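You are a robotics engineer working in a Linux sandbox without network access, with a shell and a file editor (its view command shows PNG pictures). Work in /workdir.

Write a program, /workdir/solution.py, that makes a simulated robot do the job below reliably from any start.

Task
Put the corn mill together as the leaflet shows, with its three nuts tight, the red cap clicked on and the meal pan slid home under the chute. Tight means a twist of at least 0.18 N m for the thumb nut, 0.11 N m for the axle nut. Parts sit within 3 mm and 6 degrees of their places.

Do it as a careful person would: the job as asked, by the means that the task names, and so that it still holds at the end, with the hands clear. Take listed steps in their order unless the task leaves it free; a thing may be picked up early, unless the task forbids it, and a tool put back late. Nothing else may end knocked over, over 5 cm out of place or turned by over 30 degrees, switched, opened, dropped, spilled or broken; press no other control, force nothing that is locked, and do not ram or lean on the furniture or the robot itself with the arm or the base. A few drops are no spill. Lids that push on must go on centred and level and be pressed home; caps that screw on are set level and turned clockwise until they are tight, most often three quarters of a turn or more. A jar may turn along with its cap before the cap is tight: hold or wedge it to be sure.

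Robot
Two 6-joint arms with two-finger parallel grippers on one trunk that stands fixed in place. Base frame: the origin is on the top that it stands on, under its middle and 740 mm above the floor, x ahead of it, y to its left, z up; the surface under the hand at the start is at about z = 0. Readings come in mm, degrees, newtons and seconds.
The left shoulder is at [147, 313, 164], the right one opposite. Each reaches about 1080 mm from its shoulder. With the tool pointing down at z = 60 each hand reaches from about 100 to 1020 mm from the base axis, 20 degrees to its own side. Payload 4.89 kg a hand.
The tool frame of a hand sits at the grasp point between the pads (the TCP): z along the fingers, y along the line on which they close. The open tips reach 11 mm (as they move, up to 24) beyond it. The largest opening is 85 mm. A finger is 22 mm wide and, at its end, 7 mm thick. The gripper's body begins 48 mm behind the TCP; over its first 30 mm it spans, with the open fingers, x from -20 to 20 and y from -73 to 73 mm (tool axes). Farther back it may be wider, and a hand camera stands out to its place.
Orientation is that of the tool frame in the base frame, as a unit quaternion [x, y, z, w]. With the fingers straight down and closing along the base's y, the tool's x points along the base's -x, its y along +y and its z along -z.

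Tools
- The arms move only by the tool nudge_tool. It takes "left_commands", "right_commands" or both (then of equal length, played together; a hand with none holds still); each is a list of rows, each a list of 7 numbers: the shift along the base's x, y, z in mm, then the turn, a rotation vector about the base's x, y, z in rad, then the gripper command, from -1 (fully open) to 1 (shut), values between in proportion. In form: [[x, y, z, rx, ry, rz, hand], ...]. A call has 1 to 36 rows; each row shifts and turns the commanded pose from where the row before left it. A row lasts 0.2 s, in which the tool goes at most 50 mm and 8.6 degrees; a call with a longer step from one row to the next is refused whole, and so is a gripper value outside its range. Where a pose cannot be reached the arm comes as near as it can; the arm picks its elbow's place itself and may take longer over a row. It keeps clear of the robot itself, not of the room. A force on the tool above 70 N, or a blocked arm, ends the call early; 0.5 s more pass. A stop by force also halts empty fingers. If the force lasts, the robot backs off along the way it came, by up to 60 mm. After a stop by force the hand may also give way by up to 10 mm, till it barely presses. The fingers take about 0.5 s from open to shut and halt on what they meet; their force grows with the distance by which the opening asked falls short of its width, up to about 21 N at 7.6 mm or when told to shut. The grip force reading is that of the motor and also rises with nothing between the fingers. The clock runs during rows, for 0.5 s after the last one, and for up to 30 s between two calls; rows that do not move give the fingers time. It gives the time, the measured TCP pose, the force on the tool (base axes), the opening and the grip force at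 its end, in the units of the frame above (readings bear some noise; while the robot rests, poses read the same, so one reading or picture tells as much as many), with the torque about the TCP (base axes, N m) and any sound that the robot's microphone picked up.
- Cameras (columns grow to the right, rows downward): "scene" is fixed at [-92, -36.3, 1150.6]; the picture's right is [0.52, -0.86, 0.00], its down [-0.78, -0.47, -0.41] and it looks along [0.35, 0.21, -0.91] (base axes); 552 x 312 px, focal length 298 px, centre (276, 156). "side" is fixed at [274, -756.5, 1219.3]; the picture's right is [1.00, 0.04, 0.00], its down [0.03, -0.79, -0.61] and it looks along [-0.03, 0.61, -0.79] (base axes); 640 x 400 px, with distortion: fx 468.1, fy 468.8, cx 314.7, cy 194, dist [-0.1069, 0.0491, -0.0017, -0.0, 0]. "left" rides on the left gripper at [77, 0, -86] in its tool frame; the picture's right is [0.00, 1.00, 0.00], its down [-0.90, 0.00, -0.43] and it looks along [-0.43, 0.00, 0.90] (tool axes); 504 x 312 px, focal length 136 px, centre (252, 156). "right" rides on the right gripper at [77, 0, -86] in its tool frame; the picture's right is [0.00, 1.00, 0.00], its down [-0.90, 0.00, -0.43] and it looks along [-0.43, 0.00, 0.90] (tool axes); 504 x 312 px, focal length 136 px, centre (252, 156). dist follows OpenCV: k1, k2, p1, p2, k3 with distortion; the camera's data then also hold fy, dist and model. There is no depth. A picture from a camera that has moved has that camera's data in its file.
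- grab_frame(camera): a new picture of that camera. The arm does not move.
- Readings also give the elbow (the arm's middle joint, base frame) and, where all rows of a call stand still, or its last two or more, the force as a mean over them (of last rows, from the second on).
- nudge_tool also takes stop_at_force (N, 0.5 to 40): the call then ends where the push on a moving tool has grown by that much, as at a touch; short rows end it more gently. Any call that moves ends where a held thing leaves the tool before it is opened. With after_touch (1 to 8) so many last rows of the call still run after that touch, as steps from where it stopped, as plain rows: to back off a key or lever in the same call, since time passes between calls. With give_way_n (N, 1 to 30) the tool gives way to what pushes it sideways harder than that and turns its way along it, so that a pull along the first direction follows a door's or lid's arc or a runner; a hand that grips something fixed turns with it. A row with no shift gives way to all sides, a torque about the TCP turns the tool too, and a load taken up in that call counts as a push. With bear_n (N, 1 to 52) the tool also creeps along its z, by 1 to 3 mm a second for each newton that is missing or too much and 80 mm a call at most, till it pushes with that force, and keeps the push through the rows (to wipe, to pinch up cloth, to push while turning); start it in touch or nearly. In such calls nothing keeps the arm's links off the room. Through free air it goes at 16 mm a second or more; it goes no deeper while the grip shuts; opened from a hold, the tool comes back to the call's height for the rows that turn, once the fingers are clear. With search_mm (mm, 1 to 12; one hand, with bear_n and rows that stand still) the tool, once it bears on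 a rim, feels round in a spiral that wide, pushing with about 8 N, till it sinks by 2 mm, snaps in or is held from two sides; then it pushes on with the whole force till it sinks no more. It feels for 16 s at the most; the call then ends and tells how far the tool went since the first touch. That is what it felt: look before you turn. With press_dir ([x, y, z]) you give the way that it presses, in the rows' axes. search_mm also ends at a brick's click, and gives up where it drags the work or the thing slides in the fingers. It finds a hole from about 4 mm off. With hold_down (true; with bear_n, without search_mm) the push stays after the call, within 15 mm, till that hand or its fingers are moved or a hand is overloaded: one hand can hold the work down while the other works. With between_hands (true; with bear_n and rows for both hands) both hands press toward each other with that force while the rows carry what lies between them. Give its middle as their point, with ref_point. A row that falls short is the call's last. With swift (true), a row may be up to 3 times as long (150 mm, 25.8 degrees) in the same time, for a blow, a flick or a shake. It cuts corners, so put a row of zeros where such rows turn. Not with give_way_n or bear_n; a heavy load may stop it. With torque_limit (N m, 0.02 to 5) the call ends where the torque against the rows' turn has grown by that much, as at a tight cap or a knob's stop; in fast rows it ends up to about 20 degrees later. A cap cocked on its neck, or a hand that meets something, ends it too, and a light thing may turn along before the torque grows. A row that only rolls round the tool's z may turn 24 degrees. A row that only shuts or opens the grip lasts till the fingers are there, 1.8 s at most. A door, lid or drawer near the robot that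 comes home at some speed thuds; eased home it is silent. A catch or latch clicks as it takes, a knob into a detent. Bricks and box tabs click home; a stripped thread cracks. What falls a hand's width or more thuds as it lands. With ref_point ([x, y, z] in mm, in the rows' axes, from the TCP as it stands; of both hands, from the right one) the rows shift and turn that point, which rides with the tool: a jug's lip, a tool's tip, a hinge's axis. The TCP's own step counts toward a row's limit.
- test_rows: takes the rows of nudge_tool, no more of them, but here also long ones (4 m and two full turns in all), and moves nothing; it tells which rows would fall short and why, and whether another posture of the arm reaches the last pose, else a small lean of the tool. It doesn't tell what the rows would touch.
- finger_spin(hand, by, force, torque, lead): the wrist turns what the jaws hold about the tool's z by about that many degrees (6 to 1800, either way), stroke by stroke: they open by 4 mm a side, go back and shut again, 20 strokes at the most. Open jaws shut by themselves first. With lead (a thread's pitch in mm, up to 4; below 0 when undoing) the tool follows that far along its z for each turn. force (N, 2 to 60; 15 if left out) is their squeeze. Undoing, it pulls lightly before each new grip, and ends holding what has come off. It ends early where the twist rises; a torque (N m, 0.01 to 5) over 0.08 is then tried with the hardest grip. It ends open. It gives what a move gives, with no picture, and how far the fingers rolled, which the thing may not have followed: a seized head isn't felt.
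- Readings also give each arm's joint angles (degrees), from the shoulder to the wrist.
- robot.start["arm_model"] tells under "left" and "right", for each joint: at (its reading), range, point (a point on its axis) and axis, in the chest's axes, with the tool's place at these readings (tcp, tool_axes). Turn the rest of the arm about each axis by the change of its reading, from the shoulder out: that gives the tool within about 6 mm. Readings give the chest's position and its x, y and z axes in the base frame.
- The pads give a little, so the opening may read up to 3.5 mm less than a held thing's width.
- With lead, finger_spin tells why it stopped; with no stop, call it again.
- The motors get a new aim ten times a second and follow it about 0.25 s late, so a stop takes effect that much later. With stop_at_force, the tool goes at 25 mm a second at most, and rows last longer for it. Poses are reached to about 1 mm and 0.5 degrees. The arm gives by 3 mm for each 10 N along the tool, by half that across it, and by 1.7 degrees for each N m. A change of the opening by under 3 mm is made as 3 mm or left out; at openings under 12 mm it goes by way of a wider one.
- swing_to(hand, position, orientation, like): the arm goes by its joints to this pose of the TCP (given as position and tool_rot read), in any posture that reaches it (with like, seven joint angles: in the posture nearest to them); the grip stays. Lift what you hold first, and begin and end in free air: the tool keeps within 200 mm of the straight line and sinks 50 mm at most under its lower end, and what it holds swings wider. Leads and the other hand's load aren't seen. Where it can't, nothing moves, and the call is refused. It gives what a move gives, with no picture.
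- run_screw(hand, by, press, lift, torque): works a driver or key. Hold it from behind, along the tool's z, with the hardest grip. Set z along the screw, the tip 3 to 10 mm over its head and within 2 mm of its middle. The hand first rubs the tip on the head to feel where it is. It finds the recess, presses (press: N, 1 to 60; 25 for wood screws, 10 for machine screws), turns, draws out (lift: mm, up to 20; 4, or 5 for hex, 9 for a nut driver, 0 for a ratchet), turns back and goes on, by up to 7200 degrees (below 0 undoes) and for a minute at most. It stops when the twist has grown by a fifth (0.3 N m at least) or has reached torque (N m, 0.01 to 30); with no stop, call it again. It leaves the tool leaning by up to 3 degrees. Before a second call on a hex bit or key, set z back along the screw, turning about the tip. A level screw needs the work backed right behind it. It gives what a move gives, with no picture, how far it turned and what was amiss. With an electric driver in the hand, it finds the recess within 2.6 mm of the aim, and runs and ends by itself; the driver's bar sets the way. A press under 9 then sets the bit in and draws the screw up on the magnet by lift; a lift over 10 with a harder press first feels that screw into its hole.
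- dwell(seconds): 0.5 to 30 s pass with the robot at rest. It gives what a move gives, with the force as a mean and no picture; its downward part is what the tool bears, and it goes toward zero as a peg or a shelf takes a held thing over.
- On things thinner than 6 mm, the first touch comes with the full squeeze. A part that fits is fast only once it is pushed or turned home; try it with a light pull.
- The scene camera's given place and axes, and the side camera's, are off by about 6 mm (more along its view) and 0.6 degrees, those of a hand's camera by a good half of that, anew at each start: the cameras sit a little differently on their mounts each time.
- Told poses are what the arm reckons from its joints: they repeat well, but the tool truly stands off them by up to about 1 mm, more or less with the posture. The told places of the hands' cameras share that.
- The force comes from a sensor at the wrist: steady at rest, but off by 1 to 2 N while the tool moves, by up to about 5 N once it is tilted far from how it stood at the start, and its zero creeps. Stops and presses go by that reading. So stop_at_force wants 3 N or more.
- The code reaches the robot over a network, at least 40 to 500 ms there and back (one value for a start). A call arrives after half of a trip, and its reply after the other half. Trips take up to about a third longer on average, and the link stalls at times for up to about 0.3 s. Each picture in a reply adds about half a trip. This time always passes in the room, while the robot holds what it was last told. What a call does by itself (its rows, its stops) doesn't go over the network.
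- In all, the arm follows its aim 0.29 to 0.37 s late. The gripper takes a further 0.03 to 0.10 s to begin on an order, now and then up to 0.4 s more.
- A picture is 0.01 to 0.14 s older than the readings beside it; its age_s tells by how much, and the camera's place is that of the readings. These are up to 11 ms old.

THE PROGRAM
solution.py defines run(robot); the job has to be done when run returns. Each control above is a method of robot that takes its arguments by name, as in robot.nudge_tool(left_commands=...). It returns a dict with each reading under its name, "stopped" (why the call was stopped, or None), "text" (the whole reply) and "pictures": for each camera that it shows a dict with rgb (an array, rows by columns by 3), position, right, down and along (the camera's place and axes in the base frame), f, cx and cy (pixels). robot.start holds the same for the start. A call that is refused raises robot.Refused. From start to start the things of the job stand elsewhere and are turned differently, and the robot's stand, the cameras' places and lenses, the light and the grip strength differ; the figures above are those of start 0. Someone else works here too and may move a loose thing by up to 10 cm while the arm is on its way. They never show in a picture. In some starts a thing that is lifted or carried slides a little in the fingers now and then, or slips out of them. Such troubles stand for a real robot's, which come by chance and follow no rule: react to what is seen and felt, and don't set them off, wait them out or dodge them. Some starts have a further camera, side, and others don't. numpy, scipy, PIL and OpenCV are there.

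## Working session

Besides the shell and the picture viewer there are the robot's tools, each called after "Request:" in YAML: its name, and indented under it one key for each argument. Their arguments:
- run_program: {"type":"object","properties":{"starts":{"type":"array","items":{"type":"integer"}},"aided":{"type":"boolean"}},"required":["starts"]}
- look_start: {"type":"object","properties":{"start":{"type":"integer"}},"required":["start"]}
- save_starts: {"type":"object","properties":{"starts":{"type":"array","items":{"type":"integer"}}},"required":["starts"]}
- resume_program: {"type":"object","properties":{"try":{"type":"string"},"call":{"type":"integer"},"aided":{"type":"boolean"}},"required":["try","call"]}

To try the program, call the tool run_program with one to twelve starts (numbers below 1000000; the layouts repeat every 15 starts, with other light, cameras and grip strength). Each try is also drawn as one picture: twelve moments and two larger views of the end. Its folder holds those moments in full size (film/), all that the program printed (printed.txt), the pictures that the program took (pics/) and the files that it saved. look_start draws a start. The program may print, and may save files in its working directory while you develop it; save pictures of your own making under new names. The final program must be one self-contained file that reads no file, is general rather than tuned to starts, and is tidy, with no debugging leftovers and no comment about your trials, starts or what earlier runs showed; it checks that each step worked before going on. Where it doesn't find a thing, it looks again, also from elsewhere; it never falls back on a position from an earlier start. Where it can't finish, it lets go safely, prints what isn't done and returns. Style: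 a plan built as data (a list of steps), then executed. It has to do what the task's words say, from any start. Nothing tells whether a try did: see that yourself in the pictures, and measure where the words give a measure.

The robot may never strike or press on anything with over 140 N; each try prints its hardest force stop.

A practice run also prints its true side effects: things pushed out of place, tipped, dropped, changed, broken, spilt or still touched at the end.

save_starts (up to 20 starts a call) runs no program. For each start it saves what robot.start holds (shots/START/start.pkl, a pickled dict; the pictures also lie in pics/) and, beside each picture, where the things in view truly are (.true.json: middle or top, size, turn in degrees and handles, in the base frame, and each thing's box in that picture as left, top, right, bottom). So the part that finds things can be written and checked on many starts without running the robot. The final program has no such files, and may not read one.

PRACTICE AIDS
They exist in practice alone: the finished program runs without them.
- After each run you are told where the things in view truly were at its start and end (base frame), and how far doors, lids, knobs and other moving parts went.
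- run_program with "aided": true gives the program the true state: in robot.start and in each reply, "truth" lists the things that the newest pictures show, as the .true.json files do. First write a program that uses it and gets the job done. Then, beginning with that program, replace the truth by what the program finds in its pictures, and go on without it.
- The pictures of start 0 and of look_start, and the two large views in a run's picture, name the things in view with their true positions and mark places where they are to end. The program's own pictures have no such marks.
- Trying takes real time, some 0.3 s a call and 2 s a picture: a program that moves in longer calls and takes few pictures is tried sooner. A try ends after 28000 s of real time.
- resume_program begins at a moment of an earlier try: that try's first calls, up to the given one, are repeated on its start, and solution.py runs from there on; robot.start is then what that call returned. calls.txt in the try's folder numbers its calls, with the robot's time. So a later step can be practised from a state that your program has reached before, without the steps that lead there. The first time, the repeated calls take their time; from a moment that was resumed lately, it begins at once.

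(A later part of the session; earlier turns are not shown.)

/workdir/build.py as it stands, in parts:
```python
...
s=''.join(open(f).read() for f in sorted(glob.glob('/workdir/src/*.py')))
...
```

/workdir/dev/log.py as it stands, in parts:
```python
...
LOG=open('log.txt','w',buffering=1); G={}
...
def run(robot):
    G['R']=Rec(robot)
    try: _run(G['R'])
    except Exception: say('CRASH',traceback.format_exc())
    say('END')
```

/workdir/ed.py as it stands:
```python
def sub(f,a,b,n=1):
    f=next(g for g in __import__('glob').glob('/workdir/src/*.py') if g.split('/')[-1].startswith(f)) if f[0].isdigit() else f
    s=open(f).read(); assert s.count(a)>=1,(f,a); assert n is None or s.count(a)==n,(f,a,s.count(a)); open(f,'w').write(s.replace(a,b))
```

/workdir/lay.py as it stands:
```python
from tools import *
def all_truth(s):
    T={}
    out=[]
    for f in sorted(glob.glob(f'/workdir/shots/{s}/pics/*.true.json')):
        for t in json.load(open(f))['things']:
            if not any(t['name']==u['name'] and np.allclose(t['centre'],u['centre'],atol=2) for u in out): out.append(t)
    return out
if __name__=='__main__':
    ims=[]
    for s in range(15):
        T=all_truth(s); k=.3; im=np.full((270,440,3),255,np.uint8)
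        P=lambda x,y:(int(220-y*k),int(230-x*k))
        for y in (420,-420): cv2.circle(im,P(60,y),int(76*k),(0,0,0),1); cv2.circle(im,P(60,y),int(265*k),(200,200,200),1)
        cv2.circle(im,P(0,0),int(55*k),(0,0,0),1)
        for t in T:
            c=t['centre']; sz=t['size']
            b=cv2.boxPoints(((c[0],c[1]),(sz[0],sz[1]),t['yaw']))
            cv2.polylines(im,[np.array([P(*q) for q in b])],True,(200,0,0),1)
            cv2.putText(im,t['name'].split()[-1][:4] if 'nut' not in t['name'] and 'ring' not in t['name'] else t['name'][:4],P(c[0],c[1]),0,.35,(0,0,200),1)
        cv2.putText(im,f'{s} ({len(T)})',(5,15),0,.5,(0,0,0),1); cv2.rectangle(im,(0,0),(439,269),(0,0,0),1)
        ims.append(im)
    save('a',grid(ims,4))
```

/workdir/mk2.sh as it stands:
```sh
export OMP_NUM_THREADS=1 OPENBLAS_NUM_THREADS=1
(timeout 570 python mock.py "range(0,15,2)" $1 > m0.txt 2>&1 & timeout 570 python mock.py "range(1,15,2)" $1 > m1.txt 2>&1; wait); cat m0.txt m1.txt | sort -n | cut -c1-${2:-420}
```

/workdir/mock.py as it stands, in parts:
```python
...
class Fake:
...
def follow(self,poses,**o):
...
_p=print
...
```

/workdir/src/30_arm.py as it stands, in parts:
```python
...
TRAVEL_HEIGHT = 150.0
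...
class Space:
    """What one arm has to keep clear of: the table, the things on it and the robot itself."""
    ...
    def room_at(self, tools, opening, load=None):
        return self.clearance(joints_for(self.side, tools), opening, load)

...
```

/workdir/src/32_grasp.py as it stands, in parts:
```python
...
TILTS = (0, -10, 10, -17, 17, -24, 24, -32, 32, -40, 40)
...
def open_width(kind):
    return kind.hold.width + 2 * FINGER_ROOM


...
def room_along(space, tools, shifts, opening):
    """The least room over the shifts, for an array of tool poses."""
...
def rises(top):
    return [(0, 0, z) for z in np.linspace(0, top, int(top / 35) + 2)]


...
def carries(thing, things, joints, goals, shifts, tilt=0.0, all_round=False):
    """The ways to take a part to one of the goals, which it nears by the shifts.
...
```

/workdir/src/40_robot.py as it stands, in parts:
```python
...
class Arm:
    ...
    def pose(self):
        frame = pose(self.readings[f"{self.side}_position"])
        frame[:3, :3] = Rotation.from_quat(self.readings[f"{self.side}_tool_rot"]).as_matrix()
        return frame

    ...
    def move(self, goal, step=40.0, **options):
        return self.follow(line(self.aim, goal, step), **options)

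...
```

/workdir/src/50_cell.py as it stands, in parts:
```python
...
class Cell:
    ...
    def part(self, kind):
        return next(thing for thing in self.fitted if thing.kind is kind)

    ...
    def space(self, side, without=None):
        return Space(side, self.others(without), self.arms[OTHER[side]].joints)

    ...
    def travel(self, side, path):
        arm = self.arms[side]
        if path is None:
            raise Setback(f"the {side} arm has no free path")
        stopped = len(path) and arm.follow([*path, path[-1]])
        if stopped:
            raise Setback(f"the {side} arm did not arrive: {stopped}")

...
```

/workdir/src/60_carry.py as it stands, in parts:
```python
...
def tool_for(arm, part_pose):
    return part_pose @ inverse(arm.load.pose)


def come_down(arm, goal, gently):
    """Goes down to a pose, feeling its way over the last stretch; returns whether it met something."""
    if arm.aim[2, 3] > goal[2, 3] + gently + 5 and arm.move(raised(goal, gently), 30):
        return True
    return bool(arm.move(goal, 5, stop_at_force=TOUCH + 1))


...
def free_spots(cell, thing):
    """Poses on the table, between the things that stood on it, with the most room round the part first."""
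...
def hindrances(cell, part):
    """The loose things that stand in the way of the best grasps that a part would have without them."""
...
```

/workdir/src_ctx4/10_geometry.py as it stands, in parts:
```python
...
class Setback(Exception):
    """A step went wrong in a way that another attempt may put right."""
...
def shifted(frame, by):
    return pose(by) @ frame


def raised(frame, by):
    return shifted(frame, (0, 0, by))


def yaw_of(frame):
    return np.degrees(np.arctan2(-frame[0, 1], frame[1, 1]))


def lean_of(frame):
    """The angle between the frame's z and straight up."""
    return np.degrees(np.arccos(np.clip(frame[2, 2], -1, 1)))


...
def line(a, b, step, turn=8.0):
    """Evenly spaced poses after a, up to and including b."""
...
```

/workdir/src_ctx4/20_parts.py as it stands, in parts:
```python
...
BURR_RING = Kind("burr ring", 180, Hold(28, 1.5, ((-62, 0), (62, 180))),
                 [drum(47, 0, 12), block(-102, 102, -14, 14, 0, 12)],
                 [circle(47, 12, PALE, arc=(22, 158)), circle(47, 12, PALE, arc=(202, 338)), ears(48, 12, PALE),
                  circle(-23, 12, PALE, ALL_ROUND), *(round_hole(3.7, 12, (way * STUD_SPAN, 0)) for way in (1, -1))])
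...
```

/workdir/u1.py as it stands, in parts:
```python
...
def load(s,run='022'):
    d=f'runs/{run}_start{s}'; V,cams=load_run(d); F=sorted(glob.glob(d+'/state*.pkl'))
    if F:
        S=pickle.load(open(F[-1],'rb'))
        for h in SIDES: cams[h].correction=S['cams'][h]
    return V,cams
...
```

```bash
cd /workdir && cp -r src src_ctx5 && cat ed.py && cat > e1.py <<'EOF'
from ed import sub
sub('32','''def hover(space, tool, opening):
    """The highest free pose straight over a tool pose, up to the height that clears every loose part."""
    poses = np.array([raised(tool, rise) for rise in np.linspace(0, max(TRAVEL_HEIGHT - tool[2, 3], 70), 8)])
    return poses[np.flatnonzero(space.room_at(poses, opening) > 0).max(initial=0)]
''','''def room_over(space, tools, opening):
    """The room for leaving tool poses of one lean straight up (first row) and backward along the tool's axis (second row)."""
    straight = room_along(space, tools, rises(70), opening)
    if lean_of(tools[0]) > 175:
        return np.array([straight, straight])
    backed = [space.room_at(tools @ pose((0, 0, -back)), opening) for back in np.linspace(0, BACKING, 5)]
    return np.array([straight, np.min(backed, 0)])


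def hover(space, tool, opening):
    """The free pose from which a hand comes to a tool pose.

    It lies straight over it, up to the height that clears every loose part, unless a leaning hand has more room along its axis.
    """
    straight, backward = room_over(space, tool[None], opening)[:, 0]
    if min(backward, 10) > max(straight, -2):
        return tool @ pose((0, 0, -BACKING))
    poses = np.array([raised(tool, rise) for rise in np.linspace(0, max(TRAVEL_HEIGHT - tool[2, 3], 70), 8)])
    return poses[np.flatnonzero(space.room_at(poses, opening) > 0).max(initial=0)]


def toward(start, goal, rise):
    """The pose that lies so much higher than start, on the straight way to a higher goal."""
    way = goal[:3, 3] - start[:3, 3]
    return shifted(start, way * rise / way[2]) if way[2] > rise else raised(start, rise)
''')
sub('32','FINGER_ROOM = 7.0\n','FINGER_ROOM, BACKING = 7.0, 110.0\n')
sub('32','at_part = room_along(space, thing.pose @ choices, rises(70), open_width(kind))','at_part = room_over(space, thing.pose @ choices, open_width(kind)).max(0)')
sub('60','''def come_down(arm, goal, gently):
    """Goes down to a pose, feeling its way over the last stretch; returns whether it met something."""
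    if arm.aim[2, 3] > goal[2, 3] + gently + 5 and arm.move(raised(goal, gently), 30):
''','''def come_down(arm, over, goal, gently):
    """Goes down the line from over to goal, feeling its way over the last stretch; returns whether it met something."""
    if arm.aim[2, 3] > goal[2, 3] + gently + 5 and arm.move(toward(goal, over, gently), 30):
''')
sub('60','''    grasp = thing.pose @ plan.grasp
    if room_along(cell.space(side, thing), grasp[None], rises(70), arm.opening)[0] < -2:
        raise Setback(f"something is in the way of the {kind.name}")
    if come_down(arm, grasp, kind.height - kind.hold.low + 8):
''','''    grasp, space = thing.pose @ plan.grasp, cell.space(side, thing)
    if room_over(space, grasp[None], arm.opening).max() < -2:
        raise Setback(f"something is in the way of the {kind.name}")
    over = hover(space, grasp, arm.opening)
    if come_down(arm, over, grasp, kind.height - kind.hold.low + 8):
''')
sub('60','''    eased = raised(arm.aim, 12)
    stopped = arm.follow([*line(arm.aim, eased, 6), *line(eased, hover(cell.space(side), arm.aim, open_width(kind)), 30)])
''','''    eased = toward(grasp, over, 12)
    stopped = arm.follow([*line(grasp, eased, 6), *line(eased, over, 30)])
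''')
sub('60','''    tool = tool_for(arm, goal)
    path = cell.path(side, hover(cell.space(side), tool, open_width(kind)))
    cell.travel(side, cell.path(side, raised(tool, 70)) if path is None else path)
    if not come_down(arm, raised(tool, 8), 25):
''','''    tool = tool_for(arm, goal)
    over = hover(cell.space(side), tool, open_width(kind))
    path = cell.path(side, over)
    cell.travel(side, cell.path(side, toward(tool, over, 70)) if path is None else path)
    if not come_down(arm, over, raised(tool, 8), 25):
''')
sub('60','''        blocking = [[thing for thing in others if room_along(Space(plan.side, [thing], plan.park), (part.pose @ plan.grasp)[None],
                                                             rises(70), open_width(kind))[0] <= 0]
''','''        blocking = [[thing for thing in others
                     if room_over(Space(plan.side, [thing], plan.park), (part.pose @ plan.grasp)[None], open_width(kind)).min() <= 0]
''')
sub('70','''    come_down(arm, tool_for(arm, raised(start, 12)), 5)''','''    come_down(arm, arm.aim, tool_for(arm, raised(start, 12)), 5)''')
EOF
python e1.py && grep -n "come_down" src/* && cat mock.py | head -120
```

```text
def sub(f,a,b,n=1):
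    f=next(g for g in __import__('glob').glob('/workdir/src/*.py') if g.split('/')[-1].startswith(f)) if f[0].isdigit() else f
    s=open(f).read(); assert s.count(a)>=1,(f,a); assert n is None or s.count(a)==n,(f,a,s.count(a)); open(f,'w').write(s.replace(a,b))
src/60_carry.py:25:def come_down(arm, over, goal, gently):
src/60_carry.py:42:    if come_down(arm, over, grasp, kind.height - kind.hold.low + 8):
src/60_carry.py:140:    if not come_down(arm, over, raised(tool, 8), 25):
src/70_fit.py:152:    come_down(arm, arm.aim, tool_for(arm, raised(start, 12)), 5)
"""kinematic mock: planning and paths only.  python mock.py layouts [seed]"""
import glob,pickle,sys,time,json
exec(''.join(open(f).read() for f in sorted(glob.glob('/workdir/src/*.py'))))
from lay import all_truth
np.set_printoptions(suppress=True,precision=1,linewidth=160)
KINDS={k.name:k for k in PARTS}
def true_pose(t):
    P=pose((*t['centre'][:2],0),t['yaw'])
    return {'meal pan':P@pose(yaw=90),'mill crank':P@pose((-16.5,0,0))}.get(t['name'],P)
class Fake:
    class Refused(Exception): pass
    def __init__(s,start):
        s.start={k:v for k,v in start.items() if k!='pictures'}; s.rd=dict(s.start); s.t=0; s.width=None; s.cmd={}
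        for h in SIDES:
            P=pose(s.rd[h+'_position']); P[:3,:3]=Rotation.from_quat(s.rd[h+'_tool_rot']).as_matrix(); s.cmd[h]=P
    def bad(s,h,P,w):
        oj=np.array(s.rd[OTHER[h]+'_joint angles'])[[0,1,3,4,5,6]]
        if P[2,3]>260 or length(P[:2,3]-[60,420*np.sign(P[1,3])])>330: return not np.isfinite(joints_for(h,P)).all()
        sp=Space(h,[],oj); j=joints_for(h,P); return not np.isfinite(j).all() or sp.clearance(j,w)[0]<STRICT*np.sin(yaw_of(P)/20+LAY)*(P[2,3]>0)-(0 if STRICT else 4)
    def test_rows(s,**k):
        h='left' if 'left_commands' in k else 'right'; rows=np.array(k[h+'_commands']); P=s.cmd[h]; assert len(rows)<=36
        if length(rows[:,:3]).sum()>4000 or length(rows[:,3:6]).sum()>4*np.pi: raise s.Refused('long')
        for r in rows:
            P=P.copy(); P[:3,3]+=r[:3]; P[:3,:3]=Rotation.from_rotvec(r[3:6]).as_matrix()@P[:3,:3]
            if P[2,3]>60 and s.bad(h,P,s.rd[h+'_gripper_width']): LOG.append('short'); return dict(text='would fall short')
        return dict(text='ok')
    def nudge_tool(s,**k):
        h='left' if 'left_commands' in k else 'right'; rows=np.array(k[h+'_commands']); P=s.cmd[h]; stopped=None
        assert len(rows)<=36
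        if 'stop_at_force' in k and abs(rows[:,0].sum())>30: rows=rows[:-3]; stopped='force'
        for r in rows:
            a=np.degrees(length(r[3:6])); roll=abs(unit(r[3:6])@P[:3,2])>.995
            if length(r[:3])>50 or a>(24 if roll else 8.6): raise s.Refused(f'row {r}')
            P=P.copy(); P[:3,3]+=r[:3]; P[:3,:3]=Rotation.from_rotvec(r[3:6]).as_matrix()@P[:3,:3]
            j=joints_for(h,P)[0]
            if not np.isfinite(j).all(): LOG.append(f'UNREACHABLE {h} {P[:3,3]}'); raise s.Refused('unreachable')
        s.cmd[h]=P; s.t+=.2*len(rows)+.8; w=(1-rows[-1,6])/2*85
        s.rd.update({h+'_position':P[:3,3].tolist(),h+'_tool_rot':Rotation.from_matrix(P[:3,:3]).as_quat().tolist(),h+'_joint angles':[j[0],j[1],0,*j[2:]],h+'_gripper_width':w if w>1 else s.width,'stopped':stopped})
        return dict(s.rd)
MILLS=pickle.load(open('/workdir/mills.pkl','rb'))
def prepare(self):
    m,l=MILLS[LAY]; m=pose((*(m[:2,3]/10).round()*10,0)); self.mill=Thing(MILL,m,doubt=0); self.leaflet=Thing(LEAFLET,l,doubt=3); self.mill_for={h:m for h in SIDES}
    self.loose=[Thing(KINDS[t['name']],true_pose(t)) for t in all_truth(LAY) if t['name'] in KINDS]
    G['have']=[t.kind for t in self.loose]
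    for k in PARTS:
        for _ in range(k.count-G['have'].count(k)): 
            t=Thing(k,pose((300,0,0))); self.table_points=[u.pose[:2,3] for u in self.things]; t.pose=free_spots(self,t)[0]; self.loose.append(t)
    self.table_points=[t.pose[:2,3] for t in self.things]; G['cell']=self
    for side in SIDES: self.make_way(side); self.look_over(side,SURVEY)
Cell.prepare=prepare; Cell.look=lambda self,side:None
def review(self,view,target):
    self.robot.width=target.kind.hold.width
    if RNG is not None and RNG.random()<PM and not getattr(target,'moved',0):
        target.moved=1; hull=cv2.convexHull(np.array(self.table_points,np.float32))
        for _ in range(50):
            a=RNG.uniform(0,6.28); P=shifted(target.pose,RNG.uniform(50,100)*np.array([np.cos(a),np.sin(a),0]))@pose(yaw=RNG.uniform(-25,25))
            g=carry(P,target.kind.balls[:,:3])
            if cv2.pointPolygonTest(hull,tuple(P[:2,3]),True)>-40 and depth_off(FEET,g).min()>20 and all(depth_off(o.kind.solids,carry(inverse(o.pose),g)).min()>18 for o in self.others(target)): target.pose=P; return False
    return True
Cell.review=review
def fit(thing,*a,**k): return replace(thing,match=.9)
def tell_apart(*a): pass
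def pin_offset(*a): return np.zeros(3)
def sink(arm,z,edges):
    low=G['step'].lowest; arm.move(at_height(arm.aim,max(z,low)+arm.aim[2,3]-foot_of(arm)),4.5); return z<low
def tighten(arm,step,slack): return .3
_f=Arm.follow
def follow(self,poses,**o):
    r=_f(self,poses,**o)
    if 'torque_limit' in o:
        G['n']=G.get('n',0)+1
        if G['n']%7==0: return 'torque'
    if 'torque_limit' in o:
        room=G['cell'].space(self.side).room_at(np.array(poses),self.width+8).min()
        if room<-3: LOG.append(f'stroke room {room:.0f} {G["step"].kind.name} {self.side}')
    return r
Arm.follow=follow
_co=carry_out
def carry_out(cell,step): G['step']=step; return _co(cell,step)
_stage=stage
def stage(cell,thing,*a):
    r=_stage(cell,thing,*a); LOG.append(f'stage {thing.kind.name} {r}'); return r
for s in PLAN:
    if s.kind is CAP: s.skill=slip_on
_p=print
def print(*a): LOG.append(' '.join(map(str,a)))
G={}; PM=.35; STRICT=float(__import__("os").environ.get("STRICT",0))
if __name__=='__main__':
    for LAY in eval(sys.argv[1]):
      for seed in (eval(sys.argv[2]) if len(sys.argv)>2 else [None]):
        RNG=None if seed is None else np.random.default_rng(seed*100+LAY); LOG=[]; G.clear(); t0=time.process_time()
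        R=Fake(pickle.load(open(f'/workdir/shots/{LAY}/start.pkl','rb'))); run(R)
        _p(LAY,seed,len(G['have']),'sim %.0f cpu %.0f'%(R.t,time.process_time()-t0),[l for l in LOG if 'been moved' not in l],flush=True)
```

```bash
cd /workdir && python - <<'EOF'
from ed import sub
sub('32','.max(initial=0)]','.max(initial=3)]')
EOF
bash mk2.sh
```

```text
0 None 15 sim 782 cpu 39 ['stage cone burr True', 'stage burr ring True', 'stage axle nut True', 'stage grip cap True']
1 None 16 sim 723 cpu 34 ['stage feed worm True', 'stage spacing collar True', 'stage axle nut True']
2 None 16 sim 725 cpu 34 ['stage square drive sleeve True', 'stage cone burr True', 'stage thumb nut True']
3 None 16 sim 667 cpu 17 ['stage meal pan True']
4 None 16 sim 695 cpu 22 ['stage burr ring True', 'stage thumb nut True']
5 None 16 sim 631 cpu 16 []
6 None 16 sim 707 cpu 27 ['stage meal pan True', 'stage thumb nut True']
7 None 16 sim 717 cpu 33 ['stage stud spacer True', 'stage thumb nut True', 'stage grip cap True']
8 None 16 sim 649 cpu 13 []
9 None 16 sim 724 cpu 32 ['stage cone burr True', 'stage stud spacer True', 'stage grip cap True']
10 None 16 sim 660 cpu 22 ['stage stud spacer True']
11 None 16 sim 658 cpu 20 ['stage thumb nut True']
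12 None 16 sim 700 cpu 26 ['stage meal pan True', 'stage crank grip True']
13 None 16 sim 651 cpu 14 []
14 None 16 sim 630 cpu 14 []
```

```bash
cd /workdir && STRICT=5 bash mk2.sh "[1]"; cat dev/rec.py; cat build.py
```

```text
0 1 15 sim 231 cpu 19 ['stage cone burr True', 'stage burr ring False', 'Not done: burr ring, corn hopper, stud spacer, stud spacer, thumb nut, thumb nut, spacing collar, mill crank, axle nut, crank grip, grip cap (the burr ring cannot be reached)']
1 1 16 sim 723 cpu 35 ['stage spacing collar True', 'stage axle nut True']
2 1 16 sim 752 cpu 41 ['stage square drive sleeve True']
3 1 16 sim 723 cpu 21 []
4 1 16 sim 719 cpu 24 ['stage burr ring True']
5 1 16 sim 671 cpu 18 []
6 1 16 sim 755 cpu 30 ['stage meal pan True']
7 1 16 sim 736 cpu 38 ['stage thumb nut True', 'stage thumb nut True', 'stage grip cap True']
8 1 16 sim 671 cpu 14 []
9 1 16 sim 761 cpu 43 ['stage stud spacer True', 'stage grip cap True']
10 1 16 sim 672 cpu 21 ['stage stud spacer True']
11 1 16 sim 685 cpu 26 []
12 1 16 sim 766 cpu 40 ['stage meal pan True', 'stage crank grip True', 'stage grip cap True']
13 1 16 sim 682 cpu 16 []
14 1 16 sim 709 cpu 25 []
import pickle, time
np.set_printoptions(suppress=True,precision=2,linewidth=170)
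KINDS={k.name:k for k in PARTS+[LEAFLET]}
def true_pose(t):
    P=pose((*t['centre'][:2],t['foot_top_z'][0]),t['yaw'])
    return {'meal pan':P@pose(yaw=90),'mill crank':P@pose((-16.5,0,0)),'leaflet':P@pose(yaw=90)@pose((-96.5,0,0))}.get(t['name'],P)
class Rec:
    """records pictures with readings"""
    def __init__(s,robot):
        s.r=robot; s.start=robot.start; s.Refused=robot.Refused; s.n=0; s.calls=0; s.sound=''; s.rd={k:v for k,v in robot.start.items() if k!='pictures'}; s.tag=''; s.truth=robot.start.get('truth',[])
        for h in SIDES:
            if h in robot.start.get('pictures',{}): s.dump(h,robot.start['pictures'][h],'start')
    def dump(s,h,p,tag):
        pickle.dump(dict(side=h,picture=p,rd={k:v for k,v in s.rd.items() if k not in('text','truth','arm_model')},truth=s.truth,tag=tag),open(f'v{s.n:03d}.pkl','wb')); s.n+=1
    def grab_frame(s,camera):
        r=s.r.grab_frame(camera=camera); s.calls+=1; s.truth=r.get('truth',[]); s.dump(camera,r['pictures'][camera],s.tag); return r
    def __getattr__(s,name):
        def f(**k):
            r=getattr(s.r,name)(**k); s.calls+=1; s.sound=' '.join(l for l in r['text'].split('\n') if 'sound' in l or 'heard' in l or 'click' in l or 'thud' in l or 'crack' in l); s.sound and say('    SOUND',s.sound,[k for k in r if 'sound' in k or 'heard' in k]); s.rd.update({k:v for k,v in r.items() if k!='pictures'}); s.truth=r.get('truth',s.truth); return r
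        return f
"""build.py [dev files...]: solution.py = src/*.py (+ dev files)"""
import glob,sys
s=''.join(open(f).read() for f in sorted(glob.glob('/workdir/src/*.py')))
for f in sys.argv[1:]: s+='\n\n'+open(f).read()
open('/workdir/solution.py','w').write(s); compile(s,'solution.py','exec'); print(len(s.splitlines()),'lines')
```

```bash
cd /workdir && python build.py dev/rec.py dev/log.py && cat > d1.py <<'EOF'
import sys; sys.argv=['x']
src=open('mock.py').read().replace("if __name__=='__main__':","if 0:")
exec(src)
LAY=0; RNG=np.random.default_rng(100); LOG=[]; STRICT=5
_st=stage
def stage(cell,thing,suits=lambda m:True):
    if thing.kind is BURR_RING:
        _p([(t.kind.name,t.pose[:2,3].round(),round(yaw_of(t.pose))) for t in cell.things])
        sp=free_spots(cell,thing); _p('spots',[(s[:2,3],round(yaw_of(s)),len(suits(replace(thing,pose=s)))) for s in sp])
        for tilt in TILTS:
            _p(tilt,len(carries(thing,cell.things,cell.joints,thing.pose[None],rises(70),tilt)), len(carries(thing,cell.fixed,cell.joints,thing.pose[None],rises(70),tilt)))
        _p('hind',[t.kind.name for t in hindrances(cell,thing)])
    return _st(cell,thing,suits)
R=Fake(pickle.load(open(f'/workdir/shots/{LAY}/start.pkl','rb'))); run(R); _p(LOG)
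EOF
OMP_NUM_THREADS=1 python d1.py
```

```text
1856 lines
[('mill', array([260., 130.]), 0), ('leaflet', array([473., 196.]), 3), ('meal pan', array([187., 130.]), 180), ('thrust ring', array([260., 130.]), 165), ('square drive sleeve', array([260., 130.]), 0), ('cone burr', array([260., 130.]), 0), ('feed worm', array([260., 130.]), 0), ('burr ring', array([253., 459.]), -106), ('corn hopper', array([ 494., -139.]), -166), ('stud spacer', array([183.,   0.]), 69), ('spacing collar', array([191., 292.]), -46), ('mill crank', array([426., 474.]), 18), ('crank grip', array([  78., -215.]), -32), ('thumb nut', array([264., 299.]), -78), ('thumb nut', array([ 169., -255.]), -39), ('grip cap', array([270.,   2.]), 57), ('axle nut', array([367., 115.]), 155), ('stud spacer', array([330., -40.]), 0)]
spots [(array([ 230., -140.]), 0, 16), (array([ 270., -180.]), 135, 16), (array([ 310., -220.]), 135, 16), (array([370., 280.]), 90, 16), (array([330., 360.]), 135, 10), (array([ 170., -100.]), 45, 11), (array([290., 400.]), 135, 8), (array([ 310., -140.]), 45, 15), (array([ 270., -100.]), 0, 16), (array([410., 240.]), 90, 15), (array([ 170., -160.]), 0, 15), (array([ 250., -240.]), 90, 10)]
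0 0 0
-10 5 5
10 1 1
-17 1 1
17 0 0
-24 0 0
24 0 0
-32 0 0
32 0 0
-40 0 0
40 0 0
hind ['corn hopper', 'stud spacer', 'spacing collar', 'mill crank', 'crank grip', 'thumb nut', 'thumb nut', 'grip cap', 'axle nut', 'stud spacer']
[('mill', array([260., 130.]), 0), ('leaflet', array([473., 196.]), 3), ('meal pan', array([187., 130.]), 180), ('thrust ring', array([260., 130.]), 165), ('square drive sleeve', array([260., 130.]), 0), ('cone burr', array([260., 130.]), 0), ('feed worm', array([260., 130.]), 0), ('burr ring', array([215., 421.]), -117), ('corn hopper', array([ 494., -139.]), -166), ('stud spacer', array([183.,   0.]), 69), ('spacing collar', array([191., 292.]), -46), ('mill crank', array([426., 474.]), 18), ('crank grip', array([  78., -215.]), -32), ('thumb nut', array([264., 299.]), -78), ('thumb nut', array([ 169., -255.]), -39), ('grip cap', array([270.,   2.]), 57), ('axle nut', array([367., 115.]), 155), ('stud spacer', array([330., -40.]), 0)]
spots [(array([ 230., -140.]), 0, 16), (array([ 270., -180.]), 135, 16), (array([ 310., -220.]), 135, 16), (array([370., 280.]), 90, 16), (array([330., 360.]), 135, 10), (array([ 170., -100.]), 45, 11), (array([290., 400.]), 135, 8), (array([ 310., -140.]), 45, 15), (array([ 270., -100.]), 0, 16), (array([410., 240.]), 90, 15), (array([ 170., -160.]), 0, 15), (array([ 250., -240.]), 90, 10)]
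0 0 0
-10 0 0
10 0 0
-17 0 0
17 0 0
-24 0 0
24 0 0
-32 0 0
32 0 0
-40 0 0
40 0 0
hind []
['square drive sleeve: the square drive sleeve has been moved', 'stage cone burr True', 'cone burr: the cone burr has been moved', 'burr ring: the burr ring has been moved', 'stage burr ring False', 'Not done: burr ring, corn hopper, stud spacer, stud spacer, thumb nut, thumb nut, spacing collar, mill crank, axle nut, crank grip, grip cap (the burr ring cannot be reached)']
```

```bash
cd /workdir && python - <<'EOF'
from ed import sub
sub('60','open_width(kind)).min() <= 0]','open_width(kind)).max() <= 0]')
sub('32','''    farthest = min(abs(x) for x, _ in hold.spots) if tilt else np.inf
    return np.array([pose((x, 0, 0), yaw) @ tool for x, yaw in hold.spots if abs(x) <= farthest])
''','''    spots = hold.spots
    if tilt:
        nearest = min(abs(x) for x, _ in spots)
        spots = sorted({(x, (yaw + turn) % 360) for x, yaw in spots for turn in (0, 180) if abs(x) == nearest})
    return np.array([pose((x, 0, 0), yaw) @ tool for x, yaw in spots])
''')
EOF
OMP_NUM_THREADS=1 python d1.py | cut -c1-300 | tail -32
```

```text
[('mill', array([260., 130.]), 0), ('leaflet', array([473., 196.]), 3), ('meal pan', array([187., 130.]), 180), ('thrust ring', array([260., 130.]), 165), ('square drive sleeve', array([260., 130.]), 0), ('cone burr', array([260., 130.]), 0), ('feed worm', array([260., 130.]), 0), ('burr ring', arra
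spots [(array([ 230., -140.]), 0, 16), (array([ 270., -180.]), 135, 16), (array([ 310., -220.]), 135, 16), (array([370., 280.]), 90, 16), (array([330., 360.]), 135, 10), (array([ 170., -100.]), 45, 11), (array([290., 400.]), 135, 8), (array([ 310., -140.]), 45, 15), (array([ 270., -100.]), 0, 16), (
0 0 0
-10 5 5
10 5 5
-17 2 2
17 4 4
-24 0 0
24 4 4
-32 1 1
32 4 4
-40 0 0
40 4 4
hind []
[('mill', array([260., 130.]), 0), ('leaflet', array([473., 196.]), 3), ('meal pan', array([187., 130.]), 180), ('thrust ring', array([260., 130.]), 165), ('square drive sleeve', array([260., 130.]), 0), ('cone burr', array([260., 130.]), 0), ('feed worm', array([260., 130.]), 0), ('burr ring', arra
spots [(array([ 230., -140.]), 0, 16), (array([ 270., -180.]), 135, 16), (array([ 310., -220.]), 135, 16), (array([370., 280.]), 90, 16), (array([330., 360.]), 135, 10), (array([ 170., -100.]), 45, 11), (array([290., 400.]), 135, 8), (array([ 310., -140.]), 45, 15), (array([ 270., -100.]), 0, 16), (
0 0 0
-10 0 0
10 0 0
-17 0 0
17 0 0
-24 0 0
24 0 0
-32 0 0
32 4 4
-40 0 0
40 4 4
hind []
['square drive sleeve: the square drive sleeve has been moved', 'stage cone burr True', 'cone burr: the cone burr has been moved', 'burr ring: the burr ring has been moved', 'stage burr ring True', 'burr ring: the burr ring has been moved', 'stud spacer: the stud spacer has been moved', 'thumb nut: 
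```

```bash
cd /workdir && python build.py dev/rec.py dev/log.py
```

```text
1859 lines
```

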